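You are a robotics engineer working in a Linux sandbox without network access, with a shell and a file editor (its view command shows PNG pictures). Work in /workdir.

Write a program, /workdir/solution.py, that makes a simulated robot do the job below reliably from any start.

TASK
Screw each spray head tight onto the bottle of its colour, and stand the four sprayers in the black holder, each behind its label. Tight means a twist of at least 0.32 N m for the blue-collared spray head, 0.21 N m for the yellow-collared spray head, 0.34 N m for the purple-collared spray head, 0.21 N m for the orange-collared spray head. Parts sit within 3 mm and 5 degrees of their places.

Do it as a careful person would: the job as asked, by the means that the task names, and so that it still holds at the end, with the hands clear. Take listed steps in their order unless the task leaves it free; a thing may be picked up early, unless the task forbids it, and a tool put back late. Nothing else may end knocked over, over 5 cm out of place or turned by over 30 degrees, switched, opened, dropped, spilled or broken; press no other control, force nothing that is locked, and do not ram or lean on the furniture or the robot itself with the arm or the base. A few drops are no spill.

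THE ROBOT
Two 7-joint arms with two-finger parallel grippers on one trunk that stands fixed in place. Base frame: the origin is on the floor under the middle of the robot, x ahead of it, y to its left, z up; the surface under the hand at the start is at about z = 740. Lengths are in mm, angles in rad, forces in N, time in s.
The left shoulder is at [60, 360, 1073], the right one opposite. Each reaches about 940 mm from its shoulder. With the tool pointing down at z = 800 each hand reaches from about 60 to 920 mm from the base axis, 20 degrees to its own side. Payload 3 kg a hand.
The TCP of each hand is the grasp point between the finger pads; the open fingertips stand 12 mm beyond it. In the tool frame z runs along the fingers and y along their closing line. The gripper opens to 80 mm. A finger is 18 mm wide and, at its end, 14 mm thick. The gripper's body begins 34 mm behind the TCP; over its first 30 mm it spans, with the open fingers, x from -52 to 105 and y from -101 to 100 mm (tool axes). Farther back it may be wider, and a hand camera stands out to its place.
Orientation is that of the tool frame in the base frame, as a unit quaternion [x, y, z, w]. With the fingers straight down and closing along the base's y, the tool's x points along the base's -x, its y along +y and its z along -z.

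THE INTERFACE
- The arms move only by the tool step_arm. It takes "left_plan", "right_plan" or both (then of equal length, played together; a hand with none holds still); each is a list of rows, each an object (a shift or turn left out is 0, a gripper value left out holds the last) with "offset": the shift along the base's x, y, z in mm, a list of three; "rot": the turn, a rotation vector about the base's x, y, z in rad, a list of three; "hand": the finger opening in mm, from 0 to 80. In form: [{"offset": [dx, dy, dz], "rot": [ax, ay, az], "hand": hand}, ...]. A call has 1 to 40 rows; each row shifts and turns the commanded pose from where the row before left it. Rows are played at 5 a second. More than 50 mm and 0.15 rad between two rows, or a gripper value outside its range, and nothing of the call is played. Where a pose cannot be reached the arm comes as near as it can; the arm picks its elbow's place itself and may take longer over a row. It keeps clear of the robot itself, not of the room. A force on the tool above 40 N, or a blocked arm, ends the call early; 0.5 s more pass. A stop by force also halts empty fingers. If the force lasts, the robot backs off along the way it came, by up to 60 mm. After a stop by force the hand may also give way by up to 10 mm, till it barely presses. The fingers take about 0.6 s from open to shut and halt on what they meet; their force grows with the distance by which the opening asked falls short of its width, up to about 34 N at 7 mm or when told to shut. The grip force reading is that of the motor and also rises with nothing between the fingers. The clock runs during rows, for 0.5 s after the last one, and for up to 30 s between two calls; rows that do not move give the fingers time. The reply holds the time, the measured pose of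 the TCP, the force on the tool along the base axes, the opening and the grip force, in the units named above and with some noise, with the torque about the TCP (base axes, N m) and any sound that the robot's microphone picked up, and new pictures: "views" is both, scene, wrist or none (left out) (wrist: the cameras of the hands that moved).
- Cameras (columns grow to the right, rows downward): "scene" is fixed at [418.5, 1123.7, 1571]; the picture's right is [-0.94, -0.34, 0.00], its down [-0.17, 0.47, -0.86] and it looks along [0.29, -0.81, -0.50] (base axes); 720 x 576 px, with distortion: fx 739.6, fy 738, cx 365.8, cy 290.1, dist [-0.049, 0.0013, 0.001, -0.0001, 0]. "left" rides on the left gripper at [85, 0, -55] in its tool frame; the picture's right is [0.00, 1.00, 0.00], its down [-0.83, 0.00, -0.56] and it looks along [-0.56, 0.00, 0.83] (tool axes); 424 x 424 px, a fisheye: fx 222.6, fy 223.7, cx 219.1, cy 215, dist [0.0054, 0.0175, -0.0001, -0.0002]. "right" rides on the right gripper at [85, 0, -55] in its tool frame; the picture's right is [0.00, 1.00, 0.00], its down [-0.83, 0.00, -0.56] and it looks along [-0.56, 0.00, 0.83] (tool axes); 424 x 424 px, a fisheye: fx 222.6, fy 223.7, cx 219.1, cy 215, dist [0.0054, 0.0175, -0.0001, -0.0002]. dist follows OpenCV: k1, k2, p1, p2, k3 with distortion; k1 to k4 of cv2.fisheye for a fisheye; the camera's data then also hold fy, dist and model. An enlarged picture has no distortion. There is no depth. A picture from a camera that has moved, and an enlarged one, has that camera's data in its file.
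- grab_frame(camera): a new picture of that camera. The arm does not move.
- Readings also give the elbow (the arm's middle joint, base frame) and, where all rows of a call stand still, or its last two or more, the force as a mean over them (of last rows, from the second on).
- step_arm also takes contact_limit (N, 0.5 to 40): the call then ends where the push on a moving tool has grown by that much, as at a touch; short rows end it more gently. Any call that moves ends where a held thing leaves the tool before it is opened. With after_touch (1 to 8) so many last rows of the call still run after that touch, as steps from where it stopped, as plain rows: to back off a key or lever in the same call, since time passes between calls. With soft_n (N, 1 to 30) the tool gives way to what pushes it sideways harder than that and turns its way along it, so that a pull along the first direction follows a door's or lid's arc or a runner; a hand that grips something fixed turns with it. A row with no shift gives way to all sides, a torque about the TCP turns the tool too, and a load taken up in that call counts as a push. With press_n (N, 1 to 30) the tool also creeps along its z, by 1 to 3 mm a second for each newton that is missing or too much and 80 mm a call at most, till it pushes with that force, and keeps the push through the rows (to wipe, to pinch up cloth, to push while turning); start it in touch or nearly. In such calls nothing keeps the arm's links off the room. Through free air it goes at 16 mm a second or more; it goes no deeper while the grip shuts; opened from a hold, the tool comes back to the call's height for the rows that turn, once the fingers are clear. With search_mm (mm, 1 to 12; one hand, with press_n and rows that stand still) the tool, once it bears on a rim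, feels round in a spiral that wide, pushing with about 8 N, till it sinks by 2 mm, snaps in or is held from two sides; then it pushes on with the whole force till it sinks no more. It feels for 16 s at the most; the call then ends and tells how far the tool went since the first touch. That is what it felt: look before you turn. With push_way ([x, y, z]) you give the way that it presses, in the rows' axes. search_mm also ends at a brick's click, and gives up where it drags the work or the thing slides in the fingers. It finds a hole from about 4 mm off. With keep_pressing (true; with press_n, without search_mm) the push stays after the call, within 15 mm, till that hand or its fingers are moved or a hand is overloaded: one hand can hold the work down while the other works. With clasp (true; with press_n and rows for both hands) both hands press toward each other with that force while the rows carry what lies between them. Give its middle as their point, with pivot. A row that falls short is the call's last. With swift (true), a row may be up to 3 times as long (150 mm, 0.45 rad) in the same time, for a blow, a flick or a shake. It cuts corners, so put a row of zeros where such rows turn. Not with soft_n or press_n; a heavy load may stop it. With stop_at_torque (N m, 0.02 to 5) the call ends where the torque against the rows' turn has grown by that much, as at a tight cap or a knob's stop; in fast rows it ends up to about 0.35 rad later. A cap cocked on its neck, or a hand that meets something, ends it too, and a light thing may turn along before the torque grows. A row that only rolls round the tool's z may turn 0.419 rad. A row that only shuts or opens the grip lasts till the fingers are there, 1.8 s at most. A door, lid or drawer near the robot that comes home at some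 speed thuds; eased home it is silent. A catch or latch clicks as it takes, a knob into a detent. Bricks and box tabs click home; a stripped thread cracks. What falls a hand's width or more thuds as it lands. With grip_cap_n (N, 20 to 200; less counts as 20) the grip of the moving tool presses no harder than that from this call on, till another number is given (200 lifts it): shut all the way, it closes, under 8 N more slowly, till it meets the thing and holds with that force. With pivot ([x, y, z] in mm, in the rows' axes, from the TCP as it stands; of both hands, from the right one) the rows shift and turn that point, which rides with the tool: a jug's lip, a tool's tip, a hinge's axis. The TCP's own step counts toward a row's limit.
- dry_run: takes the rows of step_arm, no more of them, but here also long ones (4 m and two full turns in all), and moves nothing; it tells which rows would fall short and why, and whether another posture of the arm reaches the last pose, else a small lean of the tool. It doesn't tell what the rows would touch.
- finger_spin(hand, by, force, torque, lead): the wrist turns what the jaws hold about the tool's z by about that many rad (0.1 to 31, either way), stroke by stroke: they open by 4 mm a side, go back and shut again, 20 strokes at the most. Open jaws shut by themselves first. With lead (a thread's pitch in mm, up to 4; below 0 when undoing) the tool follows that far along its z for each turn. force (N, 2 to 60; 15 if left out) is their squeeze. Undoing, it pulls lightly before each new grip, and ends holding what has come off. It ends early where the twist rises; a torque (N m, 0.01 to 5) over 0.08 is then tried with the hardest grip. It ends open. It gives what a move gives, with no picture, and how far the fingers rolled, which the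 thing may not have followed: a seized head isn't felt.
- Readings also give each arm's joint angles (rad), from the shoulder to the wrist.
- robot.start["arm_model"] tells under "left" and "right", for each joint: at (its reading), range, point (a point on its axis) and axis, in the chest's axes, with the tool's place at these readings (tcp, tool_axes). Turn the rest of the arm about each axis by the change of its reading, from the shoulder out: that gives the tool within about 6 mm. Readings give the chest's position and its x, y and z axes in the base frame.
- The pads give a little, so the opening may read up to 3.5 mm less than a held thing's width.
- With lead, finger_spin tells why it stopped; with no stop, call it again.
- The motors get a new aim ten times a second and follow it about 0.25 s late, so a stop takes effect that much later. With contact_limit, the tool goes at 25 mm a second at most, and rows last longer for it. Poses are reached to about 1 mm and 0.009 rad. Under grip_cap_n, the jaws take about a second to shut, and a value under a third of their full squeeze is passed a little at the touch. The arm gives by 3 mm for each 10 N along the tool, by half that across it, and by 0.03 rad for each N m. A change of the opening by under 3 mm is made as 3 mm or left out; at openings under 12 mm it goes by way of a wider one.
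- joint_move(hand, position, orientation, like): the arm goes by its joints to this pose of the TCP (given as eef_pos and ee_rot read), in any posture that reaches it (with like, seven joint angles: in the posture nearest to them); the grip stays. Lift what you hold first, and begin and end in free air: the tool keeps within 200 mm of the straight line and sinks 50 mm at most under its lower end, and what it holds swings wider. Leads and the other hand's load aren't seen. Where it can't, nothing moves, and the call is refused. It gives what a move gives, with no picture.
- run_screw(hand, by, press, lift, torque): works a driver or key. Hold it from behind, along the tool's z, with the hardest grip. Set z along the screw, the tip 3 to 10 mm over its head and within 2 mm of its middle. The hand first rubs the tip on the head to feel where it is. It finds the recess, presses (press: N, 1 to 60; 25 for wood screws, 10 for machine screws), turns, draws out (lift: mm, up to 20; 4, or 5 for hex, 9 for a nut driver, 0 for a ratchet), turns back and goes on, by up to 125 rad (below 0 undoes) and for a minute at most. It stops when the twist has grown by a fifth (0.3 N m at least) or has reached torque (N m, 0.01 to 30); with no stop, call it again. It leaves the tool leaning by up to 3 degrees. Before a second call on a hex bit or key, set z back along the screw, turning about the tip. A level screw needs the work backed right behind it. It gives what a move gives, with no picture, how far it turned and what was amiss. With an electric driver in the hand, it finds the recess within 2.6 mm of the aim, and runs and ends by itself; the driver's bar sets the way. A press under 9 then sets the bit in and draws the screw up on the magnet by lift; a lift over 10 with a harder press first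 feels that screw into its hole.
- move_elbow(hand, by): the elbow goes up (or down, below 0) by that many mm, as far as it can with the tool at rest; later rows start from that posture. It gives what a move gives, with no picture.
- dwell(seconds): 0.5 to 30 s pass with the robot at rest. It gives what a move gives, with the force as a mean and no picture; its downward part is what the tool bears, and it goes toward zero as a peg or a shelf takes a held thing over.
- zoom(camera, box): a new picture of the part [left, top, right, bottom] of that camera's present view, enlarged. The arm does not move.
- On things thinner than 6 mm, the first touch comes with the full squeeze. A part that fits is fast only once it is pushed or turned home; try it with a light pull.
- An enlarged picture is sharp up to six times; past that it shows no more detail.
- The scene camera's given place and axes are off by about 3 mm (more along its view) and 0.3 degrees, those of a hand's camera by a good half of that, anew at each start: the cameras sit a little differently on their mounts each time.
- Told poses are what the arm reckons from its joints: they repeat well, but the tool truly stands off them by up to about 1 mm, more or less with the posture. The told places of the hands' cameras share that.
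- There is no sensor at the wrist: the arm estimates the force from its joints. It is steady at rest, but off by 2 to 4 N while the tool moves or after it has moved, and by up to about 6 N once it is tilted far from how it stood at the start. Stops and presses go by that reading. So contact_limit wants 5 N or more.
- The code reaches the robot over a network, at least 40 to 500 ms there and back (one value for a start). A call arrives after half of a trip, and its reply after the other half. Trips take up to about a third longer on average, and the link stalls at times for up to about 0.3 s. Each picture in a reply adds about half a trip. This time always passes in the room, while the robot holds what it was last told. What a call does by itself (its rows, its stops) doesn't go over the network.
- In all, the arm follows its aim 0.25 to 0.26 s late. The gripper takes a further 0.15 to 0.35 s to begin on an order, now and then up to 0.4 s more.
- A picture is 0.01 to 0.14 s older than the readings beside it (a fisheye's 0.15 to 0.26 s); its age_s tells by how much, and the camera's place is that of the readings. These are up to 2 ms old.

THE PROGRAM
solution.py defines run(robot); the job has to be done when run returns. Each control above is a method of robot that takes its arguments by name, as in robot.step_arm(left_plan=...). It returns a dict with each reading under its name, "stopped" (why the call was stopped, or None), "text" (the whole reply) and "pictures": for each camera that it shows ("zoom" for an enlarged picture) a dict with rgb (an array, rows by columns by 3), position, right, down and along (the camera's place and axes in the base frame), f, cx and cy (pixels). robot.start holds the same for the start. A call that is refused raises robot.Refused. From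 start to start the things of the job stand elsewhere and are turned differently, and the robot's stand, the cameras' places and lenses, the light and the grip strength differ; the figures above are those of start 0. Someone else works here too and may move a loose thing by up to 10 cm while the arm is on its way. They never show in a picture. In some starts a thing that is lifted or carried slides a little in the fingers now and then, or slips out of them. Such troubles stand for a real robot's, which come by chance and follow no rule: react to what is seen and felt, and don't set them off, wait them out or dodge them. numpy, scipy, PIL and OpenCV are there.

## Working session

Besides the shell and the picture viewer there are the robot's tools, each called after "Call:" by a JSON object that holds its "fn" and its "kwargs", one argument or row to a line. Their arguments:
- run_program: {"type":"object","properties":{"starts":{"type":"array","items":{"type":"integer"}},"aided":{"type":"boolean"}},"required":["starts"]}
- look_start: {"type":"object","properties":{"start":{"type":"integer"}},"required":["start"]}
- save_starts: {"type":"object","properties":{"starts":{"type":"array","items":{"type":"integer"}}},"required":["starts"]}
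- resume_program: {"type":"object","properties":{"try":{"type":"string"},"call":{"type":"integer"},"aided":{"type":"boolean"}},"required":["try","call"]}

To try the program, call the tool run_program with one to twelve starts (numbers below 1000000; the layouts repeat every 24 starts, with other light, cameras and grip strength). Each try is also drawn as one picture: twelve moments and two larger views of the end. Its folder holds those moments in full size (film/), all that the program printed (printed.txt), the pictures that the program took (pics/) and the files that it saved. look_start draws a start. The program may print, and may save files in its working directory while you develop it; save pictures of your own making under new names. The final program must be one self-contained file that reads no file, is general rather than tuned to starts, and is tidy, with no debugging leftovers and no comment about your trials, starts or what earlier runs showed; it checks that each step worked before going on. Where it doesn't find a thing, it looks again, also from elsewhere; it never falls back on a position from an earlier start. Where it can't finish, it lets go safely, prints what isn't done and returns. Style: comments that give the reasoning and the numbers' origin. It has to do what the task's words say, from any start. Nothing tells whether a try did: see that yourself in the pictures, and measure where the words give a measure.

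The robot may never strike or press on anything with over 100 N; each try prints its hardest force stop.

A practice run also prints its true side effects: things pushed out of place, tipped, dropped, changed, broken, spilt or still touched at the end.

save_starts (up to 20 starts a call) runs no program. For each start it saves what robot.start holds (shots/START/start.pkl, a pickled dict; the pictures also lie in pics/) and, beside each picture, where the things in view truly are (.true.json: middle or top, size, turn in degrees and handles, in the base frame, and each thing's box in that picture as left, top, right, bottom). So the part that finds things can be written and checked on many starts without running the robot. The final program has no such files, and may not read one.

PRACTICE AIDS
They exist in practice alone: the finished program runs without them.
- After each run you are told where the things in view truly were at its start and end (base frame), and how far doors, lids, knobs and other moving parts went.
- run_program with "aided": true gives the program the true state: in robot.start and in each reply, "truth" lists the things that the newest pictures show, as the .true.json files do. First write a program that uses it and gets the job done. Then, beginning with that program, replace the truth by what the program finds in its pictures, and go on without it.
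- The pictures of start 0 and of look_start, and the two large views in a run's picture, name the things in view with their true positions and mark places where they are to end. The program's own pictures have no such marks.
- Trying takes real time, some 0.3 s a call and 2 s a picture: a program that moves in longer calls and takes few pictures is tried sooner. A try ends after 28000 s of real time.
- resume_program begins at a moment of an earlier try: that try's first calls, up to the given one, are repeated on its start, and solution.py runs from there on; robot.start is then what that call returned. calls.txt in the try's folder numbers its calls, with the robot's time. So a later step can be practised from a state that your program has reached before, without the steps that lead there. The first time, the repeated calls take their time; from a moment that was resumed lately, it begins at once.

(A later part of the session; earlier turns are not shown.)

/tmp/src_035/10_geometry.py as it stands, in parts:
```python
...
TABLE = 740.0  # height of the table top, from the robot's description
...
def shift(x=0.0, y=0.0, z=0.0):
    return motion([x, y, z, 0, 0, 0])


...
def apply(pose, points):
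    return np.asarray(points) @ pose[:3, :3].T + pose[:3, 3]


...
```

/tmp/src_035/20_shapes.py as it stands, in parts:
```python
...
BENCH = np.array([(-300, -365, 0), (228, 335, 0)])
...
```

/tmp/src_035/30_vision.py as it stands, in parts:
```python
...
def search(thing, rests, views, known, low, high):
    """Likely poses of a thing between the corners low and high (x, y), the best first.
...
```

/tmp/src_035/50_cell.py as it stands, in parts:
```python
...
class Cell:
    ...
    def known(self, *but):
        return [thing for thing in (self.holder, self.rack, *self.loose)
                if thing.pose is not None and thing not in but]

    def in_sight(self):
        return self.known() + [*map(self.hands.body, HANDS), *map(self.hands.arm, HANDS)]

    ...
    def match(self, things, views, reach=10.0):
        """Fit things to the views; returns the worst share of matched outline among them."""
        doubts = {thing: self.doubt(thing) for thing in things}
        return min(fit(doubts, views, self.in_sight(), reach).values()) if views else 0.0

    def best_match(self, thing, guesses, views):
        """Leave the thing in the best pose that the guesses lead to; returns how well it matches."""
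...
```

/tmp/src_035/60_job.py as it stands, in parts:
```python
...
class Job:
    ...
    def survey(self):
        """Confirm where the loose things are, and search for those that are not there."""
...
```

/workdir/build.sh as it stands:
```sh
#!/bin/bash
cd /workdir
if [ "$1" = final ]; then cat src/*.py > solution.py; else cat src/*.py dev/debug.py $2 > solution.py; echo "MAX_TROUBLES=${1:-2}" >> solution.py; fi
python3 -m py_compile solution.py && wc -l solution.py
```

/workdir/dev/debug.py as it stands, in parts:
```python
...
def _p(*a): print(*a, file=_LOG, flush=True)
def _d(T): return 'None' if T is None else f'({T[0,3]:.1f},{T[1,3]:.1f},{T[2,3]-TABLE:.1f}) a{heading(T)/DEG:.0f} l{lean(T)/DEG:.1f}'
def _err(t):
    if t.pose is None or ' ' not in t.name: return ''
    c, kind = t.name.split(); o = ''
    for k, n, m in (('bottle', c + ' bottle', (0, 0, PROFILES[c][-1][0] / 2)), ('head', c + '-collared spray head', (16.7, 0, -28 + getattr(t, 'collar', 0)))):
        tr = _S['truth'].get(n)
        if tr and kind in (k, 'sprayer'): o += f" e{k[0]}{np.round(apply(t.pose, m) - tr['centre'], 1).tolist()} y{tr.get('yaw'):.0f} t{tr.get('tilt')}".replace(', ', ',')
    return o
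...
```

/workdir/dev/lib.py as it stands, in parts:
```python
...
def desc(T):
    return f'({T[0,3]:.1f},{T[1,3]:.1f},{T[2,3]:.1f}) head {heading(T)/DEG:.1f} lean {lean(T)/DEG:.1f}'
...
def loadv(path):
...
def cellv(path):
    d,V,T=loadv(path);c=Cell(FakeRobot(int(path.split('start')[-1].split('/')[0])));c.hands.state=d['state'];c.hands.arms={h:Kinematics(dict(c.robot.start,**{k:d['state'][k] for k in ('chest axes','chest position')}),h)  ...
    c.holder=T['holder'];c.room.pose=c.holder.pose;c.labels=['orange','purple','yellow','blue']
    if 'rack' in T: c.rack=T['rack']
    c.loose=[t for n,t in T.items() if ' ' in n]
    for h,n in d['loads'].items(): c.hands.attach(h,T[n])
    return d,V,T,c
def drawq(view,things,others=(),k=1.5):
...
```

Call:
{"fn": "run_program", "kwargs": {
  "starts": [108,109,110,111,112,113,114,115,116,117,118,119]
}}

```text
start 108: the program ran to its end; ended at 1457 s after 789 calls; force stops 0; side effects: none; picture: runs/035_start108/film.png
truly, at the start (base frame, mm): blue bottle middle [605.0, -6.0, 809.0], turned -176.0 degrees; yellow bottle middle [528.0, -214.0, 811.0], turned -109.0 degrees; purple bottle middle [836.0, -39.0, 809.0], turned -74.0 degrees; orange bottle middle [476.0, 8.0, 811.0], turned -94.0 degrees; blue-collared spray head middle [733.0, -580.0, 764.0], turned 147.0 degrees; yellow-collared spray head middle [503.0, -585.0, 839.0], turned -90.0 degrees; purple-collared spray head middle [573.0, -585.0, 839.0], turned -90.0 degrees; orange-collared spray head middle [643.0, -585.0, 839.0], turned -90.0 degrees; yellow trigger middle [503.0, -557.0, 885.0], turned to -0.0 degrees (shut 0.0, open 20.0); purple trigger middle [573.0, -557.0, 885.0], turned to -0.0 degrees (shut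 0.0, open 20.0); orange trigger middle [643.0, -557.0, 885.0], turned to -0.0 degrees (shut 0.0, open 20.0); folded teal t-shirt middle [468.0, 328.0, 788.0], turned -90.0 degrees
truly, at the end (base frame, mm): blue bottle middle [667.0, -137.0, 813.0], turned 176.0 degrees; yellow bottle middle [667.0, -238.0, 815.0], turned 73.0 degrees; purple bottle middle [668.0, -338.0, 813.0], turned -135.0 degrees; orange bottle middle [668.0, -439.0, 815.0], turned 44.0 degrees; blue-collared spray head middle [684.0, -137.0, 843.0], turned 179.0 degrees; yellow-collared spray head middle [684.0, -238.0, 846.0], turned 180.0 degrees; purple-collared spray head middle [685.0, -338.0, 843.0], turned 180.0 degrees; orange-collared spray head middle [685.0, -439.0, 846.0], turned 180.0 degrees; orange trigger middle [713.0, -439.0, 892.0], turned to -0.0 degrees (shut 0.0, open 20.0); blue trigger middle [713.0, -137.0, 889.0], turned to -0.0 degrees (shut 0.0, open 20.0); yellow trigger middle [713.0, -238.0, 892.0], turned to -0.0 degrees (shut 0.0, open 20.0); purple trigger middle [714.0, -338.0, 889.0], turned to -0.0 degrees (shut 0.0, open 20.0)
truly, parts that move: yellow trigger turns from 0 (shut) to 20 (open) degrees: -0 at the start, -0 to -0 on the way, -0 at the end; purple trigger turns from 0 (shut) to 20 (open) degrees: -0 at the start, -0 to -0 on the way, -0 at the end; orange trigger turns from 0 (shut) to 20 (open) degrees: -0 at the start, -0 to -0 on the way, -0 at the end; blue trigger turns from 0 (shut) to 20 (open) degrees: -0 at the start, -0 to -0 on the way, -0 at the end
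Looking again: the blue head slipped out of the right hand
Looking again: the purple head slipped out of the right hand

start 109: the program ran to its end; ended at 951 s after 548 calls; force stops 0; side effects: none; picture: runs/035_start109/film.png
truly, at the start (base frame, mm): blue bottle middle [715.0, 295.0, 809.0], turned -81.0 degrees; yellow bottle middle [605.0, 177.0, 811.0], turned -102.0 degrees; purple bottle middle [861.0, 273.0, 809.0], turned -117.0 degrees; orange bottle middle [545.0, 289.0, 811.0], turned -93.0 degrees; blue-collared spray head middle [813.0, -285.0, 839.0], turned -90.0 degrees; yellow-collared spray head middle [603.0, -285.0, 839.0], turned -90.0 degrees; purple-collared spray head middle [673.0, -285.0, 839.0], turned -90.0 degrees; orange-collared spray head middle [743.0, -285.0, 839.0], turned -90.0 degrees; yellow trigger middle [603.0, -257.0, 885.0], turned to -0.0 degrees (shut 0.0, open 20.0); purple trigger middle [673.0, -257.0, 885.0], turned to -0.0 degrees (shut 0.0, open 20.0); orange trigger middle [743.0, -257.0, 885.0], turned to -0.0 degrees (shut 0.0, open 20.0); blue trigger middle [813.0, -257.0, 885.0], turned to -0.0 degrees (shut 0.0, open 20.0)
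truly, at the end (base frame, mm): blue bottle middle [768.0, 163.0, 813.0], turned -111.0 degrees; yellow bottle middle [768.0, 64.0, 815.0], turned -129.0 degrees; purple bottle middle [767.0, -38.0, 813.0], turned -153.0 degrees; orange bottle middle [545.0, 289.0, 811.0], turned -93.0 degrees; blue-collared spray head middle [785.0, 163.0, 843.0], turned 180.0 degrees; yellow-collared spray head middle [785.0, 64.0, 846.0], turned -180.0 degrees; purple-collared spray head middle [784.0, -37.0, 843.0], turned -179.0 degrees; orange-collared spray head middle [743.0, -285.0, 839.0], turned -90.0 degrees; orange trigger middle [743.0, -257.0, 885.0], turned to -0.0 degrees (shut 0.0, open 20.0); blue trigger middle [813.0, 163.0, 889.0], turned to -0.0 degrees (shut 0.0, open 20.0); yellow trigger middle [814.0, 64.0, 892.0], turned to -0.0 degrees (shut 0.0, open 20.0); purple trigger middle [813.0, -37.0, 889.0], turned to -0.0 degrees (shut 0.0, open 20.0)
truly, parts that move: yellow trigger turns from 0 (shut) to 20 (open) degrees: -0 at the start, -0 to -0 on the way, -0 at the end; purple trigger turns from 0 (shut) to 20 (open) degrees: -0 at the start, -0 to -0 on the way, -0 at the end; orange trigger turns from 0 (shut) to 20 (open) degrees: -0 at the start, -0 to -0 on the way, -0 at the end; blue trigger turns from 0 (shut) to 20 (open) degrees: -0 at the start, -0 to -0 on the way, -0 at the end
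Looking again: none of the remaining things is found and within reach
Looking again: none of the remaining things is found and within reach
Looking again: none of the remaining things is found and within reach
Looking again: none of the remaining things is found and within reach
Looking again: none of the remaining things is found and within reach
Not done: the orange sprayer

start 110: the program ran to its end; ended at 1678 s after 881 calls; force stops 0; side effects: none; picture: runs/035_start110/film.png
truly, at the start (base frame, mm): blue bottle middle [696.0, 286.0, 809.0], turned -88.0 degrees; yellow bottle middle [580.0, 156.0, 811.0], turned 77.0 degrees; purple bottle middle [869.0, 248.0, 809.0], turned -58.0 degrees; orange bottle middle [587.0, 296.0, 811.0], turned -71.0 degrees; blue-collared spray head middle [813.0, -285.0, 839.0], turned -90.0 degrees; yellow-collared spray head middle [603.0, -285.0, 839.0], turned -90.0 degrees; purple-collared spray head middle [673.0, -285.0, 839.0], turned -90.0 degrees; orange-collared spray head middle [743.0, -285.0, 839.0], turned -90.0 degrees; yellow trigger middle [603.0, -257.0, 885.0], turned to -0.0 degrees (shut 0.0, open 20.0); purple trigger middle [673.0, -257.0, 885.0], turned to -0.0 degrees (shut 0.0, open 20.0); orange trigger middle [743.0, -257.0, 885.0], turned to -0.0 degrees (shut 0.0, open 20.0); blue trigger middle [813.0, -257.0, 885.0], turned to -0.0 degrees (shut 0.0, open 20.0)
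truly, at the end (base frame, mm): blue bottle middle [768.0, 163.0, 813.0], turned -121.0 degrees; yellow bottle middle [768.0, 62.0, 815.0], turned -127.0 degrees; purple bottle middle [768.0, -36.0, 813.0], turned -6.0 degrees; orange bottle middle [767.0, -137.0, 815.0], turned -92.0 degrees; blue-collared spray head middle [785.0, 163.0, 843.0], turned -180.0 degrees; yellow-collared spray head middle [785.0, 62.0, 846.0], turned -180.0 degrees; purple-collared spray head middle [785.0, -36.0, 843.0], turned -180.0 degrees; orange-collared spray head middle [784.0, -138.0, 846.0], turned 177.0 degrees; orange trigger middle [812.0, -140.0, 892.0], turned to -0.0 degrees (shut 0.0, open 20.0); blue trigger middle [813.0, 163.0, 889.0], turned to -0.0 degrees (shut 0.0, open 20.0); yellow trigger middle [813.0, 62.0, 892.0], turned to -0.0 degrees (shut 0.0, open 20.0); purple trigger middle [813.0, -36.0, 889.0], turned to -0.0 degrees (shut 0.0, open 20.0)
truly, parts that move: yellow trigger turns from 0 (shut) to 20 (open) degrees: -0 at the start, -0 to -0 on the way, -0 at the end; purple trigger turns from 0 (shut) to 20 (open) degrees: -0 at the start, -0 to -0 on the way, -0 at the end; orange trigger turns from 0 (shut) to 20 (open) degrees: -0 at the start, -0 to -0 on the way, -0 at the end; blue trigger turns from 0 (shut) to 20 (open) degrees: -0 at the start, -0 to -0 on the way, -0 at the end
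Looking again: the yellow head slipped out of the right hand
Looking again: the yellow head is not where it was
Looking again: the yellow head is not where it was
Looking again: no hand can take the purple sprayer to its cup
Looking again: no hand can take the purple sprayer to its cup
Looking again: no hand can take the purple sprayer to its cup
Looking again: no hand can take the purple sprayer to its cup
Looking again: no hand can take the purple sprayer to its cup
Looking again: no hand can take the purple sprayer to its cup
Looking again: the right hand finds no way to [ 528. -202. 1027.]

start 111: the program ran to its end; ended at 1091 s after 648 calls; force stops 0; side effects: none; picture: runs/035_start111/film.png
truly, at the start (base frame, mm): blue bottle middle [700.0, 297.0, 809.0], turned -90.0 degrees; yellow bottle middle [633.0, 68.0, 811.0], turned -86.0 degrees; purple bottle middle [932.0, 145.0, 809.0], turned -16.0 degrees; orange bottle middle [573.0, 300.0, 811.0], turned -117.0 degrees; blue-collared spray head middle [813.0, -285.0, 839.0], turned -90.0 degrees; yellow-collared spray head middle [603.0, -285.0, 839.0], turned -90.0 degrees; purple-collared spray head middle [673.0, -285.0, 839.0], turned -90.0 degrees; orange-collared spray head middle [743.0, -285.0, 839.0], turned -90.0 degrees; yellow trigger middle [603.0, -257.0, 885.0], turned to -0.0 degrees (shut 0.0, open 20.0); purple trigger middle [673.0, -257.0, 885.0], turned to -0.0 degrees (shut 0.0, open 20.0); orange trigger middle [743.0, -257.0, 885.0], turned to -0.0 degrees (shut 0.0, open 20.0); blue trigger middle [813.0, -257.0, 885.0], turned to -0.0 degrees (shut 0.0, open 20.0); lane divider middle [648.0, -575.0, 775.0], turned -90.0 degrees
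truly, at the end (base frame, mm): blue bottle middle [768.0, 163.0, 813.0], turned -115.0 degrees; yellow bottle middle [768.0, 62.0, 815.0], turned -96.0 degrees; purple bottle middle [767.0, -38.0, 813.0], turned -143.0 degrees; orange bottle middle [768.0, -138.0, 815.0], turned -153.0 degrees; blue-collared spray head middle [785.0, 163.0, 843.0], turned 180.0 degrees; yellow-collared spray head middle [785.0, 62.0, 846.0], turned -180.0 degrees; purple-collared spray head middle [784.0, -37.0, 843.0], turned -180.0 degrees; orange-collared spray head middle [785.0, -138.0, 846.0], turned 179.0 degrees; orange trigger middle [813.0, -138.0, 892.0], turned to -0.0 degrees (shut 0.0, open 20.0); blue trigger middle [814.0, 163.0, 889.0], turned to -0.0 degrees (shut 0.0, open 20.0); yellow trigger middle [814.0, 63.0, 892.0], turned to -0.0 degrees (shut 0.0, open 20.0); purple trigger middle [813.0, -37.0, 889.0], turned to -0.0 degrees (shut 0.0, open 20.0)
truly, parts that move: yellow trigger turns from 0 (shut) to 20 (open) degrees: -0 at the start, -0 to -0 on the way, -0 at the end; purple trigger turns from 0 (shut) to 20 (open) degrees: -0 at the start, -0 to -0 on the way, -0 at the end; orange trigger turns from 0 (shut) to 20 (open) degrees: -0 at the start, -0 to -0 on the way, -0 at the end; blue trigger turns from 0 (shut) to 20 (open) degrees: -0 at the start, -0 to -0 on the way, -0 at the end

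start 112: the program ran to its end; ended at 1228 s after 662 calls; force stops 0; side effects: none; picture: runs/035_start112/film.png
truly, at the start (base frame, mm): blue bottle middle [715.0, 297.0, 809.0], turned -96.0 degrees; yellow bottle middle [581.0, 135.0, 811.0], turned -92.0 degrees; purple bottle middle [888.0, 287.0, 809.0], turned -64.0 degrees; orange bottle middle [545.0, 283.0, 811.0], turned 91.0 degrees; blue-collared spray head middle [813.0, -285.0, 839.0], turned -90.0 degrees; yellow-collared spray head middle [603.0, -285.0, 839.0], turned -90.0 degrees; purple-collared spray head middle [673.0, -285.0, 839.0], turned -90.0 degrees; orange-collared spray head middle [743.0, -285.0, 839.0], turned -90.0 degrees; yellow trigger middle [603.0, -257.0, 885.0], turned to -0.0 degrees (shut 0.0, open 20.0); purple trigger middle [673.0, -257.0, 885.0], turned to -0.0 degrees (shut 0.0, open 20.0); orange trigger middle [743.0, -257.0, 885.0], turned to -0.0 degrees (shut 0.0, open 20.0); blue trigger middle [813.0, -257.0, 885.0], turned to -0.0 degrees (shut 0.0, open 20.0)
truly, at the end (base frame, mm): blue bottle middle [768.0, 164.0, 813.0], turned -112.0 degrees; yellow bottle middle [769.0, 64.0, 815.0], turned -106.0 degrees; purple bottle middle [768.0, -38.0, 813.0], turned -98.0 degrees; orange bottle middle [768.0, -138.0, 815.0], turned 40.0 degrees; blue-collared spray head middle [785.0, 164.0, 843.0], turned 180.0 degrees; yellow-collared spray head middle [786.0, 64.0, 846.0], turned -180.0 degrees; purple-collared spray head middle [785.0, -37.0, 843.0], turned -180.0 degrees; orange-collared spray head middle [785.0, -138.0, 846.0], turned 180.0 degrees; orange trigger middle [814.0, -138.0, 892.0], turned to -0.0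 degrees (shut 0.0, open 20.0); blue trigger middle [813.0, 163.0, 889.0], turned to -0.0 degrees (shut 0.0, open 20.0); yellow trigger middle [814.0, 64.0, 892.0], turned to -0.0 degrees (shut 0.0, open 20.0); purple trigger middle [813.0, -37.0, 889.0], turned to -0.0 degrees (shut 0.0, open 20.0)
truly, parts that move: yellow trigger turns from 0 (shut) to 20 (open) degrees: -0 at the start, -0 to -0 on the way, -0 at the end; purple trigger turns from 0 (shut) to 20 (open) degrees: -0 at the start, -0 to -0 on the way, -0 at the end; orange trigger turns from 0 (shut) to 20 (open) degrees: -0 at the start, -0 to -0 on the way, -0 at the end; blue trigger turns from 0 (shut) to 20 (open) degrees: -0 at the start, -0 to -0 on the way, -0 at the end
Looking again: the orange bottle slipped out of the left hand
Looking again: the blue bottle slipped out of the left hand

start 113: the program ran to its end; ended at 1245 s after 641 calls; force stops 0; side effects: none; picture: runs/035_start113/film.png
truly, at the start (base frame, mm): blue bottle middle [706.0, 341.0, 809.0], turned -89.0 degrees; yellow bottle middle [568.0, 78.0, 811.0], turned 39.0 degrees; purple bottle middle [933.0, 265.0, 809.0], turned -64.0 degrees; orange bottle middle [547.0, 309.0, 811.0], turned 159.0 degrees; blue-collared spray head middle [813.0, -235.0, 839.0], turned -90.0 degrees; yellow-collared spray head middle [603.0, -235.0, 839.0], turned -90.0 degrees; purple-collared spray head middle [673.0, -235.0, 839.0], turned -90.0 degrees; orange-collared spray head middle [743.0, -235.0, 839.0], turned -90.0 degrees; yellow trigger middle [603.0, -207.0, 885.0], turned to -0.0 degrees (shut 0.0, open 20.0); purple trigger middle [673.0, -207.0, 885.0], turned to -0.0 degrees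 (shut 0.0, open 20.0); orange trigger middle [743.0, -207.0, 885.0], turned to -0.0 degrees (shut 0.0, open 20.0); blue trigger middle [813.0, -207.0, 885.0], turned to -0.0 degrees (shut 0.0, open 20.0)
truly, at the end (base frame, mm): blue bottle middle [767.0, 213.0, 813.0], turned -117.0 degrees; yellow bottle middle [768.0, 113.0, 815.0], turned 41.0 degrees; purple bottle middle [768.0, 13.0, 813.0], turned -117.0 degrees; orange bottle middle [767.0, -88.0, 815.0], turned 133.0 degrees; blue-collared spray head middle [784.0, 213.0, 843.0], turned 180.0 degrees; yellow-collared spray head middle [785.0, 113.0, 846.0], turned -180.0 degrees; purple-collared spray head middle [785.0, 13.0, 843.0], turned -179.0 degrees; orange-collared spray head middle [784.0, -88.0, 846.0], turned 179.0 degrees; orange trigger middle [813.0, -89.0, 892.0], turned to -0.0 degrees (shut 0.0, open 20.0); blue trigger middle [812.0, 213.0, 889.0], turned to -0.0 degrees (shut 0.0, open 20.0); yellow trigger middle [813.0, 113.0, 892.0], turned to -0.0 degrees (shut 0.0, open 20.0); purple trigger middle [813.0, 13.0, 889.0], turned to -0.0 degrees (shut 0.0, open 20.0)
truly, parts that move: yellow trigger turns from 0 (shut) to 20 (open) degrees: -0 at the start, -0 to -0 on the way, -0 at the end; purple trigger turns from 0 (shut) to 20 (open) degrees: -0 at the start, -0 to -0 on the way, -0 at the end; orange trigger turns from 0 (shut) to 20 (open) degrees: -0 at the start, -0 to -0 on the way, -0 at the end; blue trigger turns from 0 (shut) to 20 (open) degrees: -0 at the start, -0 to -0 on the way, -0 at the end

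start 114: the program ran to its end; ended at 1361 s after 705 calls; force stops 0; side effects: none; picture: runs/035_start114/film.png
truly, at the start (base frame, mm): blue bottle middle [714.0, 296.0, 809.0], turned -87.0 degrees; yellow bottle middle [595.0, 174.0, 811.0], turned 26.0 degrees; purple bottle middle [890.0, 298.0, 809.0], turned -91.0 degrees; orange bottle middle [541.0, 310.0, 811.0], turned -91.0 degrees; blue-collared spray head middle [813.0, -285.0, 839.0], turned -90.0 degrees; yellow-collared spray head middle [603.0, -285.0, 839.0], turned -90.0 degrees; purple-collared spray head middle [673.0, -285.0, 839.0], turned -90.0 degrees; orange-collared spray head middle [743.0, -285.0, 839.0], turned -90.0 degrees; yellow trigger middle [603.0, -257.0, 885.0], turned to -0.0 degrees (shut 0.0, open 20.0); purple trigger middle [673.0, -257.0, 885.0], turned to -0.0 degrees (shut 0.0, open 20.0); orange trigger middle [743.0, -257.0, 885.0], turned to -0.0 degrees (shut 0.0, open 20.0); blue trigger middle [813.0, -257.0, 885.0], turned to -0.0 degrees (shut 0.0, open 20.0)
truly, at the end (base frame, mm): blue bottle middle [768.0, 164.0, 813.0], turned -131.0 degrees; yellow bottle middle [768.0, 63.0, 815.0], turned -9.0 degrees; purple bottle middle [768.0, -37.0, 813.0], turned -128.0 degrees; orange bottle middle [767.0, -137.0, 815.0], turned -133.0 degrees; blue-collared spray head middle [785.0, 164.0, 843.0], turned 180.0 degrees; yellow-collared spray head middle [785.0, 63.0, 846.0], turned -180.0 degrees; purple-collared spray head middle [785.0, -37.0, 843.0], turned -179.0 degrees; orange-collared spray head middle [784.0, -138.0, 846.0], turned 180.0 degrees; orange trigger middle [813.0, -138.0, 892.0], turned to -0.0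 degrees (shut 0.0, open 20.0); blue trigger middle [813.0, 164.0, 889.0], turned to -0.0 degrees (shut 0.0, open 20.0); yellow trigger middle [813.0, 63.0, 892.0], turned to -0.0 degrees (shut 0.0, open 20.0); purple trigger middle [813.0, -36.0, 889.0], turned to -0.0 degrees (shut 0.0, open 20.0)
truly, parts that move: yellow trigger turns from 0 (shut) to 20 (open) degrees: -0 at the start, -0 to -0 on the way, -0 at the end; purple trigger turns from 0 (shut) to 20 (open) degrees: -0 at the start, -0 to -0 on the way, -0 at the end; orange trigger turns from 0 (shut) to 20 (open) degrees: -0 at the start, -0 to -0 on the way, -0 at the end; blue trigger turns from 0 (shut) to 20 (open) degrees: -0 at the start, -0 to -0 on the way, -0 at the end

start 115: the program ran to its end; ended at 1381 s after 678 calls; force stops 0; side effects: none; picture: runs/035_start115/film.png
truly, at the start (base frame, mm): blue bottle middle [697.0, 295.0, 809.0], turned -90.0 degrees; yellow bottle middle [548.0, 61.0, 811.0], turned 150.0 degrees; purple bottle middle [869.0, 219.0, 809.0], turned -67.0 degrees; orange bottle middle [540.0, 190.0, 811.0], turned -108.0 degrees; blue-collared spray head middle [813.0, -285.0, 839.0], turned -90.0 degrees; yellow-collared spray head middle [603.0, -285.0, 839.0], turned -90.0 degrees; purple-collared spray head middle [673.0, -285.0, 839.0], turned -90.0 degrees; orange-collared spray head middle [743.0, -285.0, 839.0], turned -90.0 degrees; yellow trigger middle [603.0, -257.0, 885.0], turned to -0.0 degrees (shut 0.0, open 20.0); purple trigger middle [673.0, -257.0, 885.0], turned to -0.0 degrees (shut 0.0, open 20.0); orange trigger middle [743.0, -257.0, 885.0], turned to -0.0 degrees (shut 0.0, open 20.0); blue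 trigger middle [813.0, -257.0, 885.0], turned to -0.0 degrees (shut 0.0, open 20.0)
truly, at the end (base frame, mm): blue bottle middle [768.0, 162.0, 813.0], turned -136.0 degrees; yellow bottle middle [769.0, 63.0, 815.0], turned 152.0 degrees; purple bottle middle [768.0, -37.0, 813.0], turned -103.0 degrees; orange bottle middle [767.0, -137.0, 815.0], turned -115.0 degrees; blue-collared spray head middle [785.0, 162.0, 843.0], turned -180.0 degrees; yellow-collared spray head middle [786.0, 63.0, 846.0], turned -180.0 degrees; purple-collared spray head middle [785.0, -37.0, 843.0], turned -180.0 degrees; orange-collared spray head middle [784.0, -138.0, 846.0], turned 180.0 degrees; orange trigger middle [812.0, -138.0, 892.0], turned to -0.0 degrees (shut 0.0, open 20.0); blue trigger middle [814.0, 163.0, 889.0], turned to -0.0 degrees (shut 0.0, open 20.0); yellow trigger middle [815.0, 63.0, 892.0], turned to -0.0 degrees (shut 0.0, open 20.0); purple trigger middle [814.0, -37.0, 889.0], turned to -0.0 degrees (shut 0.0, open 20.0)
truly, parts that move: yellow trigger turns from 0 (shut) to 20 (open) degrees: -0 at the start, -0 to -0 on the way, -0 at the end; purple trigger turns from 0 (shut) to 20 (open) degrees: -0 at the start, -0 to -0 on the way, -0 at the end; orange trigger turns from 0 (shut) to 20 (open) degrees: -0 at the start, -0 to -0 on the way, -0 at the end; blue trigger turns from 0 (shut) to 20 (open) degrees: -0 at the start, -0 to -0 on the way, -0 at the end
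Looking again: the orange head slipped out of the right hand

start 116: the program ran to its end; ended at 1146 s after 661 calls; force stops 0; side effects: none; picture: runs/035_start116/film.png
truly, at the start (base frame, mm): blue bottle middle [690.0, 310.0, 809.0], turned -96.0 degrees; yellow bottle middle [595.0, 179.0, 811.0], turned -124.0 degrees; purple bottle middle [901.0, 309.0, 809.0], turned -77.0 degrees; orange bottle middle [573.0, 324.0, 811.0], turned 14.0 degrees; blue-collared spray head middle [813.0, -285.0, 839.0], turned -90.0 degrees; yellow-collared spray head middle [603.0, -285.0, 839.0], turned -90.0 degrees; purple-collared spray head middle [673.0, -285.0, 839.0], turned -90.0 degrees; orange-collared spray head middle [743.0, -285.0, 839.0], turned -90.0 degrees; yellow trigger middle [603.0, -257.0, 885.0], turned to -0.0 degrees (shut 0.0, open 20.0); purple trigger middle [673.0, -257.0, 885.0], turned to -0.0 degrees (shut 0.0, open 20.0); orange trigger middle [743.0, -257.0, 885.0], turned to -0.0 degrees (shut 0.0, open 20.0); blue trigger middle [813.0, -257.0, 885.0], turned to -0.0 degrees (shut 0.0, open 20.0)
truly, at the end (base frame, mm): blue bottle middle [768.0, 163.0, 813.0], turned -132.0 degrees; yellow bottle middle [767.0, 62.0, 815.0], turned -154.0 degrees; purple bottle middle [768.0, -36.0, 813.0], turned -134.0 degrees; orange bottle middle [767.0, -137.0, 815.0], turned -22.0 degrees; blue-collared spray head middle [786.0, 163.0, 843.0], turned 179.0 degrees; yellow-collared spray head middle [785.0, 63.0, 846.0], turned -179.0 degrees; purple-collared spray head middle [785.0, -36.0, 843.0], turned -179.0 degrees; orange-collared spray head middle [785.0, -137.0, 846.0], turned 180.0 degrees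; orange trigger middle [813.0, -138.0, 892.0], turned to -0.0 degrees (shut 0.0, open 20.0); blue trigger middle [814.0, 163.0, 889.0], turned to -0.0 degrees (shut 0.0, open 20.0); yellow trigger middle [813.0, 63.0, 892.0], turned to -0.0 degrees (shut 0.0, open 20.0); purple trigger middle [814.0, -36.0, 889.0], turned to -0.0 degrees (shut 0.0, open 20.0)
truly, parts that move: yellow trigger turns from 0 (shut) to 20 (open) degrees: -0 at the start, -0 to -0 on the way, -0 at the end; purple trigger turns from 0 (shut) to 20 (open) degrees: -0 at the start, -0 to -0 on the way, -0 at the end; orange trigger turns from 0 (shut) to 20 (open) degrees: -0 at the start, -0 to -0 on the way, -0 at the end; blue trigger turns from 0 (shut) to 20 (open) degrees: -0 at the start, -0 to -0 on the way, -0 at the end

start 117: the program ran to its end; ended at 1402 s after 768 calls; force stops 0; side effects: none; picture: runs/035_start117/film.png
truly, at the start (base frame, mm): blue bottle middle [706.0, 297.0, 809.0], turned -87.0 degrees; yellow bottle middle [548.0, 164.0, 811.0], turned -119.0 degrees; purple bottle middle [904.0, 252.0, 809.0], turned -89.0 degrees; orange bottle middle [543.0, 298.0, 811.0], turned -64.0 degrees; blue-collared spray head middle [813.0, -285.0, 839.0], turned -90.0 degrees; yellow-collared spray head middle [571.0, -266.0, 771.0], turned 17.0 degrees; purple-collared spray head middle [673.0, -285.0, 839.0], turned -90.0 degrees; orange-collared spray head middle [743.0, -285.0, 839.0], turned -90.0 degrees; purple trigger middle [673.0, -257.0, 885.0], turned to -0.0 degrees (shut 0.0, open 20.0); orange trigger middle [743.0, -257.0, 885.0], turned to -0.0 degrees (shut 0.0, open 20.0); blue trigger middle [813.0, -257.0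, 885.0], turned to -0.0 degrees (shut 0.0, open 20.0); yellow trigger middle [558.0, -317.0, 757.0], turned to -0.0 degrees (shut 0.0, open 20.0)
truly, at the end (base frame, mm): blue bottle middle [768.0, 163.0, 813.0], turned -137.0 degrees; yellow bottle middle [768.0, 63.0, 815.0], turned -37.0 degrees; purple bottle middle [767.0, -38.0, 813.0], turned -158.0 degrees; orange bottle middle [769.0, -138.0, 815.0], turned -105.0 degrees; blue-collared spray head middle [785.0, 163.0, 843.0], turned 180.0 degrees; yellow-collared spray head middle [785.0, 63.0, 846.0], turned -179.0 degrees; purple-collared spray head middle [785.0, -38.0, 843.0], turned 180.0 degrees; orange-collared spray head middle [786.0, -139.0, 846.0], turned 179.0 degrees; orange trigger middle [815.0, -139.0, 892.0], turned to -0.0 degrees (shut 0.0, open 20.0); blue trigger middle [814.0, 163.0, 889.0], turned to -0.0 degrees (shut 0.0, open 20.0); yellow trigger middle [814.0, 63.0, 892.0], turned to -0.0 degrees (shut 0.0, open 20.0); purple trigger middle [813.0, -38.0, 889.0], turned to -0.0 degrees (shut 0.0, open 20.0)
truly, parts that move: purple trigger turns from 0 (shut) to 20 (open) degrees: -0 at the start, -0 to -0 on the way, -0 at the end; orange trigger turns from 0 (shut) to 20 (open) degrees: -0 at the start, -0 to -0 on the way, -0 at the end; blue trigger turns from 0 (shut) to 20 (open) degrees: -0 at the start, -0 to -0 on the way, -0 at the end; yellow trigger turns from 0 (shut) to 20 (open) degrees: -0 at the start, -0 to -0 on the way, -0 at the end
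Looking again: the purple sprayer slipped out of the left hand

start 118: the program ran to its end; ended at 1416 s after 674 calls; force stops 0; side effects: none; picture: runs/035_start118/film.png
truly, at the start (base frame, mm): blue bottle middle [711.0, 388.0, 809.0], turned -86.0 degrees; yellow bottle middle [558.0, 224.0, 811.0], turned -101.0 degrees; purple bottle middle [908.0, 261.0, 809.0], turned -136.0 degrees; orange bottle middle [596.0, 343.0, 811.0], turned -78.0 degrees; blue-collared spray head middle [813.0, -185.0, 839.0], turned -90.0 degrees; yellow-collared spray head middle [603.0, -185.0, 839.0], turned -90.0 degrees; purple-collared spray head middle [673.0, -185.0, 839.0], turned -90.0 degrees; orange-collared spray head middle [743.0, -185.0, 839.0], turned -90.0 degrees; yellow trigger middle [603.0, -157.0, 885.0], turned to -0.0 degrees (shut 0.0, open 20.0); purple trigger middle [673.0, -157.0, 885.0], turned to -0.0 degrees (shut 0.0, open 20.0); orange trigger middle [743.0, -157.0, 885.0], turned to -0.0 degrees (shut 0.0, open 20.0); blue trigger middle [813.0, -157.0, 885.0], turned to -0.0 degrees (shut 0.0, open 20.0); lane divider middle [648.0, -475.0, 775.0], turned -90.0 degrees
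truly, at the end (base frame, mm): blue bottle middle [768.0, 263.0, 813.0], turned -118.0 degrees; yellow bottle middle [769.0, 163.0, 815.0], turned -118.0 degrees; purple bottle middle [768.0, 64.0, 813.0], turned 100.0 degrees; orange bottle middle [768.0, -38.0, 815.0], turned -104.0 degrees; blue-collared spray head middle [785.0, 263.0, 843.0], turned 180.0 degrees; yellow-collared spray head middle [786.0, 163.0, 846.0], turned -179.0 degrees; purple-collared spray head middle [785.0, 64.0, 843.0], turned 180.0 degrees; orange-collared spray head middle [785.0, -38.0, 846.0], turned -180.0 degrees; orange trigger middle [813.0, -38.0, 892.0], turned to -0.0 degrees (shut 0.0, open 20.0); blue trigger middle [813.0, 263.0, 889.0], turned to -0.0 degrees (shut 0.0, open 20.0); yellow trigger middle [815.0, 164.0, 892.0], turned to -0.0 degrees (shut 0.0, open 20.0); purple trigger middle [814.0, 64.0, 889.0], turned to -0.0 degrees (shut 0.0, open 20.0)
truly, parts that move: yellow trigger turns from 0 (shut) to 20 (open) degrees: -0 at the start, -0 to -0 on the way, -0 at the end; purple trigger turns from 0 (shut) to 20 (open) degrees: -0 at the start, -0 to -0 on the way, -0 at the end; orange trigger turns from 0 (shut) to 20 (open) degrees: -0 at the start, -0 to -0 on the way, -0 at the end; blue trigger turns from 0 (shut) to 20 (open) degrees: -0 at the start, -0 to -0 on the way, -0 at the end
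Looking again: the orange bottle is not where it was

start 119: the program ran to its end; ended at 1169 s after 682 calls; force stops 0; side effects: none; picture: runs/035_start119/film.png
truly, at the start (base frame, mm): blue bottle middle [707.0, 384.0, 809.0], turned 176.0 degrees; yellow bottle middle [641.0, 268.0, 811.0], turned -107.0 degrees; purple bottle middle [837.0, 394.0, 809.0], turned -91.0 degrees; orange bottle middle [579.0, 383.0, 811.0], turned -97.0 degrees; blue-collared spray head middle [813.0, -185.0, 839.0], turned -90.0 degrees; yellow-collared spray head middle [603.0, -185.0, 839.0], turned -90.0 degrees; purple-collared spray head middle [673.0, -185.0, 839.0], turned -90.0 degrees; orange-collared spray head middle [743.0, -185.0, 839.0], turned -90.0 degrees; purple trigger middle [673.0, -157.0, 885.0], turned to -0.0 degrees (shut 0.0, open 20.0); yellow trigger middle [603.0, -157.0, 885.0], turned to -0.0 degrees (shut 0.0, open 20.0); orange trigger middle [743.0, -157.0, 885.0], turned to -0.0 degrees (shut 0.0, open 20.0); blue trigger middle [813.0, -157.0, 885.0], turned to -0.0 degrees (shut 0.0, open 20.0)
truly, at the end (base frame, mm): blue bottle middle [767.0, 263.0, 813.0], turned 156.0 degrees; yellow bottle middle [769.0, 163.0, 815.0], turned -132.0 degrees; purple bottle middle [766.0, 63.0, 813.0], turned -123.0 degrees; orange bottle middle [768.0, -38.0, 815.0], turned -128.0 degrees; blue-collared spray head middle [785.0, 263.0, 843.0], turned -180.0 degrees; yellow-collared spray head middle [786.0, 163.0, 846.0], turned -180.0 degrees; purple-collared spray head middle [784.0, 64.0, 843.0], turned -180.0 degrees; orange-collared spray head middle [785.0, -38.0, 846.0], turned 180.0 degrees; orange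 trigger middle [813.0, -38.0, 892.0], turned to -0.0 degrees (shut 0.0, open 20.0); blue trigger middle [813.0, 263.0, 889.0], turned to -0.0 degrees (shut 0.0, open 20.0); yellow trigger middle [814.0, 163.0, 892.0], turned to -0.0 degrees (shut 0.0, open 20.0); purple trigger middle [812.0, 64.0, 889.0], turned to -0.0 degrees (shut 0.0, open 20.0)
truly, parts that move: purple trigger turns from 0 (shut) to 20 (open) degrees: -0 at the start, -0 to -0 on the way, -0 at the end; yellow trigger turns from 0 (shut) to 20 (open) degrees: -0 at the start, -0 to -0 on the way, -0 at the end; orange trigger turns from 0 (shut) to 20 (open) degrees: -0 at the start, -0 to -0 on the way, -0 at the end; blue trigger turns from 0 (shut) to 20 (open) degrees: -0 at the start, -0 to -0 on the way, -0 at the end
```

```bash
cd /workdir && md5sum solution.py && ls runs/035_start109 runs/035_start109/pics | head -n 60 | tr '\n' ' '; echo; head -n 60 runs/035_start109/calls.txt | cut -c1-110
```

```text
b156a452c87050e3c4cbc277a80cb342  solution.py
runs/035_start109: calls.txt film film.png pics printed.txt solution.py  runs/035_start109/pics: 000_left.json 000_left.png 000_right.json 000_right.png 000_scene.json 000_scene.png 001_left.json 001_left.png 002_right.json 002_right.png 003_scene.json 003_scene.png 004_left.json 004_left.png 005_right.json 005_right.png 006_scene.json 006_scene.png 012_zoom.json 012_zoom.png 013_zoom.json 013_zoom.png 014_zoom.json 014_zoom.png 015_zoom.json 015_zoom.png 016_left.json 016_left.png 017_right.json 017_right.png 018_scene.json 018_scene.png 019_zoom.json 019_zoom.png 020_zoom.json 020_zoom.png 021_zoom.json 021_zoom.png 022_zoom.json 022_zoom.png 024_zoom.json 024_zoom.png 025_zoom.json 025_zoom.png 026_zoom.json 026_zoom.png 027_zoom.json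 027_zoom.png 028_zoom.json 028_zoom.png 029_zoom.json 
1 0.1 s grab_frame
2 0.4 s grab_frame
3 0.6 s grab_frame
4 0.8 s grab_frame
5 1.1 s grab_frame
6 1.3 s grab_frame
7 2.3 s dry_run
8 4.8 s step_arm
9 5.1 s dry_run
10 7.8 s step_arm
11 8.0 s zoom
12 8.2 s zoom
13 8.5 s zoom
14 8.7 s zoom
15 9.0 s grab_frame
16 9.2 s grab_frame
17 9.4 s grab_frame
18 12.2 s zoom
19 12.4 s zoom
20 12.6 s zoom
21 15.1 s zoom
22 15.4 s zoom
23 15.6 s zoom
24 17.5 s zoom
25 17.7 s zoom
26 19.5 s zoom
27 19.7 s zoom
28 19.9 s zoom
29 22.6 s zoom
30 22.8 s zoom
31 23.8 s zoom
32 24.1 s zoom
33 24.3 s zoom
34 27.6 s zoom
35 27.8 s zoom
36 28.1 s zoom
37 31.5 s zoom
38 31.8 s zoom
39 32.0 s zoom
40 35.4 s zoom
41 35.6 s zoom
42 35.8 s zoom
43 38.6 s zoom
44 38.9 s zoom
45 39.1 s zoom
46 43.6 s dry_run
47 49.1 s step_arm
48 50.7 s step_arm
49 50.9 s dry_run
50 55.0 s step_arm
51 55.4 s zoom
52 57.0 s step_arm
53 59.6 s step_arm
54 61.3 s step_arm
55 62.5 s step_arm
56 63.1 s dry_run
57 67.5 s step_arm
58 67.7 s zoom
59 69.3 s step_arm
60 71.4 s step_arm
```

View /workdir/runs/035_start109/film.png

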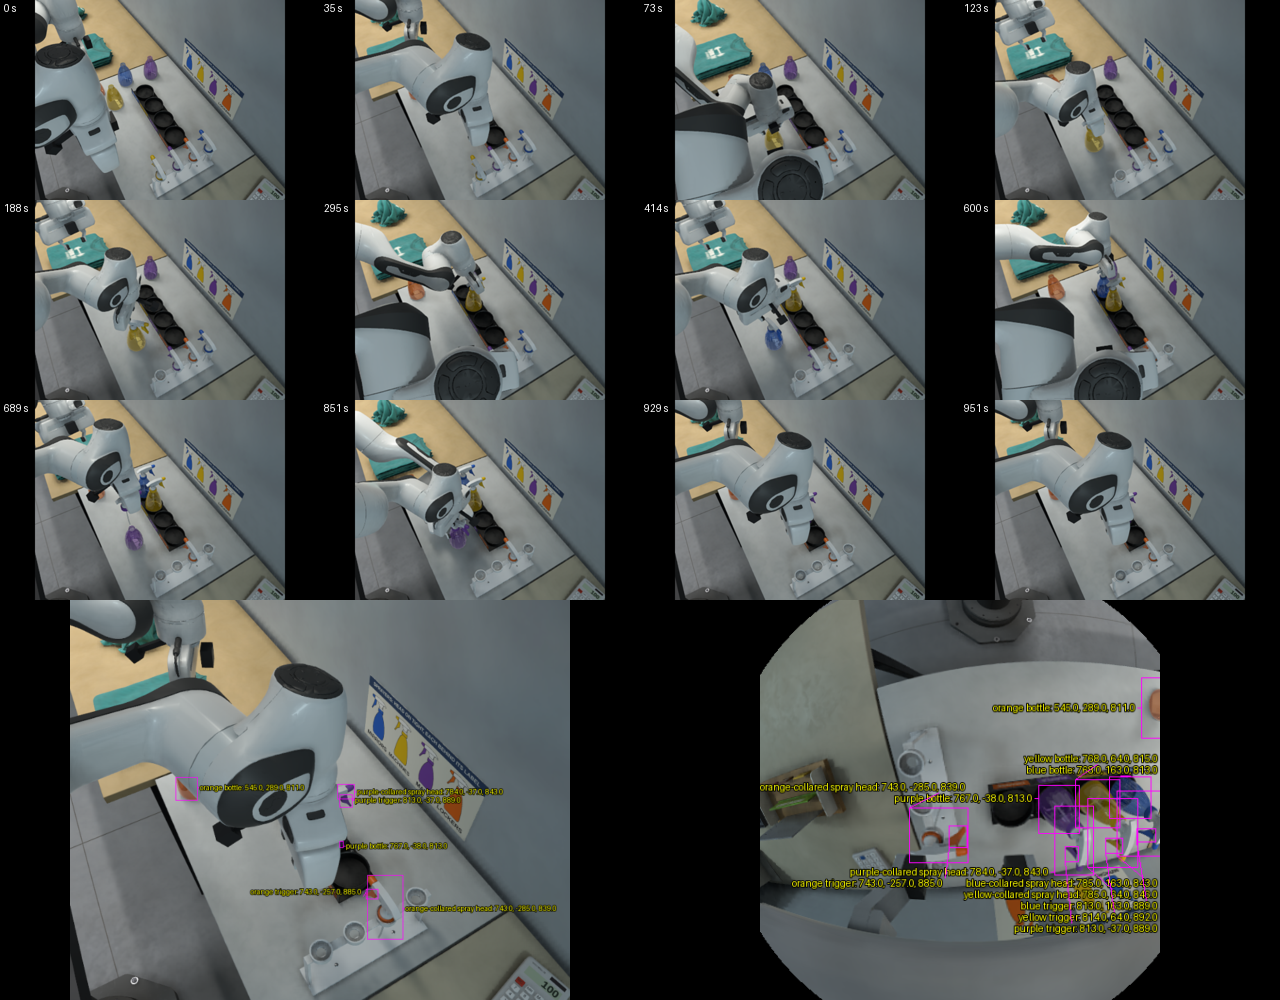

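```bash
cd /workdir && cat > /tmp/sv.py <<'E'
def _main(job):
    job.survey()
    for t in job.cell.loose: _p('   END', t.name, _d(t.pose), _err(t))
E
./build.sh 5 /tmp/sv.py
```

```text
2240 solution.py
```

Call:
{"fn": "run_program", "kwargs": {
  "starts": [109],
  "aided": true
}}

```text
start 109: the program ran to its end; ended at 42 s after 48 calls; force stops 0; side effects: none; picture: runs/036_start109/film.png
truly, at the start (base frame, mm): blue bottle middle [715.0, 295.0, 809.0], turned -81.0 degrees; yellow bottle middle [605.0, 177.0, 811.0], turned -102.0 degrees; purple bottle middle [861.0, 273.0, 809.0], turned -117.0 degrees; orange bottle middle [545.0, 289.0, 811.0], turned -93.0 degrees; blue-collared spray head middle [813.0, -285.0, 839.0], turned -90.0 degrees; yellow-collared spray head middle [603.0, -285.0, 839.0], turned -90.0 degrees; purple-collared spray head middle [673.0, -285.0, 839.0], turned -90.0 degrees; orange-collared spray head middle [743.0, -285.0, 839.0], turned -90.0 degrees; yellow trigger middle [603.0, -257.0, 885.0], turned to -0.0 degrees (shut 0.0, open 20.0); purple trigger middle [673.0, -257.0, 885.0], turned to -0.0 degrees (shut 0.0, open 20.0); orange trigger middle [743.0, -257.0, 885.0], turned to -0.0 degrees (shut 0.0, open 20.0); blue trigger middle [813.0, -257.0, 885.0], turned to -0.0 degrees (shut 0.0, open 20.0)
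truly, at the end (base frame, mm): blue bottle middle [715.0, 295.0, 809.0], turned -81.0 degrees; yellow bottle middle [605.0, 177.0, 811.0], turned -102.0 degrees; purple bottle middle [861.0, 273.0, 809.0], turned -117.0 degrees; orange bottle middle [545.0, 289.0, 811.0], turned -93.0 degrees; blue-collared spray head middle [813.0, -285.0, 839.0], turned -90.0 degrees; yellow-collared spray head middle [603.0, -285.0, 839.0], turned -90.0 degrees; purple-collared spray head middle [673.0, -285.0, 839.0], turned -90.0 degrees; orange-collared spray head middle [743.0, -285.0, 839.0], turned -90.0 degrees; yellow trigger middle [603.0, -257.0, 885.0], turned to -0.0 degrees (shut 0.0, open 20.0); purple trigger middle [673.0, -257.0, 885.0], turned to -0.0 degrees (shut 0.0, open 20.0); orange trigger middle [743.0, -257.0, 885.0], turned to -0.0 degrees (shut 0.0, open 20.0); blue trigger middle [813.0, -257.0, 885.0], turned to -0.0 degrees (shut 0.0, open 20.0)
truly, parts that move: yellow trigger turns from 0 (shut) to 20 (open) degrees: -0 at the start, -0 to -0 on the way, -0 at the end; purple trigger turns from 0 (shut) to 20 (open) degrees: -0 at the start, -0 to -0 on the way, -0 at the end; orange trigger turns from 0 (shut) to 20 (open) degrees: -0 at the start, -0 to -0 on the way, -0 at the end; blue trigger turns from 0 (shut) to 20 (open) degrees: -0 at the start, -0 to -0 on the way, -0 at the end
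```

```bash
cd /workdir && cp /tmp/final_035.py solution.py; cut -c1-170 runs/036_start109/trace.txt
```

```text
[0s c0] survey
   calib right True [0.31, 0.97, -2.35] 0.9
   calib left True [1.66, -1.34, -2.52] 0.89
   v1 c17 find True blue bottle (713.5,293.7,-0.1) a-101 l0.0 q0.97 eb[-1.5,-1.3,0.7] y-81 t0
   v2 c22 find True yellow bottle (604.8,177.0,0.0) a-123 l0.0 q0.97 eb[-0.2,-0.0,0.3] y-102 t0
   v3 c28 find True purple bottle (861.5,272.8,0.0) a-121 l0.0 q0.93 eb[0.5,-0.2,0.8] y-117 t0
   v4 c33 find True orange bottle (547.9,290.0,49.4) a-160 l170.3 q0.96 eb[-8.3,-3.3,-91.8] y-93 t0
   v5 c36 find True blue head (817.7,-303.5,127.1) a93 l0.3 q0.17 eh[3.8,-2.0,0.1] y-90 t0
   v6 c39 find True yellow head (603.5,-303.5,127.2) a90 l0.3 q0.13 eh[0.4,-2.0,0.1] y-90 t0
   v7 c42 find True purple head (674.8,-303.4,127.3) a91 l0.3 q0.33 eh[1.4,-1.8,0.2] y-90 t0
   v8 c45 find True orange head (745.4,-303.2,127.3) a92 l0.1 q0.16 eh[2.0,-1.5,0.3] y-90 t0
   rack (707.4,-303.2,0.0) a0 l0.0 holder (766.6,11.2,-0.4) a0 l0.0 ['orange', 'purple', 'yellow', 'blue']
   END blue bottle (713.5,293.7,-0.1) a-101 l0.0  eb[-1.5,-1.3,0.7] y-81 t0
   END yellow bottle (604.8,177.0,0.0) a-123 l0.0  eb[-0.2,-0.0,0.3] y-102 t0
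   END purple bottle (861.5,272.8,0.0) a-121 l0.0  eb[0.5,-0.2,0.8] y-117 t0
   END orange bottle (547.9,290.0,49.4) a-160 l170.3  eb[-8.3,-3.3,-91.8] y-93 t0
   END blue head (812.6,-303.0,127.3) a89 l0.1  eh[-0.1,-1.3,0.3] y-90 t0
   END yellow head (602.2,-303.5,126.8) a89 l0.1  eh[-0.4,-1.9,-0.2] y-90 t0
   END purple head (672.4,-303.2,127.1) a89 l0.1  eh[-0.3,-1.6,0.0] y-90 t0
   END orange head (742.2,-302.9,127.1) a89 l0.3  eh[-0.5,-1.1,0.2] y-90 t0
[8s c48] end real 71s cpu 27s
```

```bash
cd /workdir && cat > /tmp/a.py <<'E'
exec(open('/workdir/dev/lib.py').read())
d,V,T,c=cellv('/workdir/runs/036_start109/v004.pkl')
d1,V1,T1=loadv('/workdir/runs/036_start109/v001.pkl')
t=T['orange bottle'];bad=t.pose;ims=[]
for views in (V1,V):
    t.pose=shift(545,289,TABLE);print([v.camera for v in views],'true guess',c.match([t],views),desc(t.pose))
    if views is V: ims+=[drawq(v,[t],c.in_sight(),424/v.rgb.shape[0]) for v in views]
    else: ims+=[drawq(views[0],[t],c.in_sight(),1)]
    print(' via loose',c.best_match(t,[shift(545,289,TABLE)],views),desc(t.pose))
t.pose=None
low, high = apply(c.holder.pose, BENCH + [(-40, -110, 0), (-22, 90, 0)])[:, :2]
for g in search(t,t.rests,V1,c.known(t),low,high):
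    s=c.best_match(t,[g],V1);o=desc(t.pose) if t.pose is not None else None;t.pose=g;s2=c.match([t],V1,20);print(desc(g),'->',round(s,2),o,'| direct',round(s2,2),desc(t.pose))
cv2.imwrite('/workdir/pics/m109.jpg',np.hstack(ims))
E
python3 /tmp/a.py
```

```text
['left', 'right', 'scene'] true guess 0.9698795180722891 (542.5,286.5,739.9) head 2.4 lean 0.0
 via loose 0.9698795180722891 (542.5,286.5,739.9) head 2.8 lean 0.0
['left', 'scene'] true guess 0.9618320610687023 (544.5,288.8,740.1) head 1.1 lean 0.0
 via loose 0.9618320610687023 (544.4,288.7,740.1) head 0.6 lean 0.0
(753.1,-268.2,749.8) head 40.5 lean 8.2 -> 0.09 (756.4,-276.8,740.0) head 40.4 lean 0.0 | direct 0.13 (741.6,-265.4,740.0) head 40.0 lean 0.0
(759.9,-257.3,746.2) head -161.4 lean 6.8 -> 0.1 (762.4,-280.4,740.0) head -159.8 lean 0.0 | direct 0.09 (763.3,-255.8,740.0) head -160.5 lean 0.0
(643.2,312.1,785.7) head -75.5 lean 106.7 -> 0.21 (635.0,315.3,781.6) head -70.9 lean 111.3 | direct 0.13 (639.1,313.5,794.7) head -73.8 lean 106.7
(527.2,397.4,782.2) head -1.7 lean 105.1 -> 0.18 (561.1,386.1,789.9) head -17.1 lean 103.2 | direct 0.19 (559.3,387.3,793.8) head -16.9 lean 106.3
```

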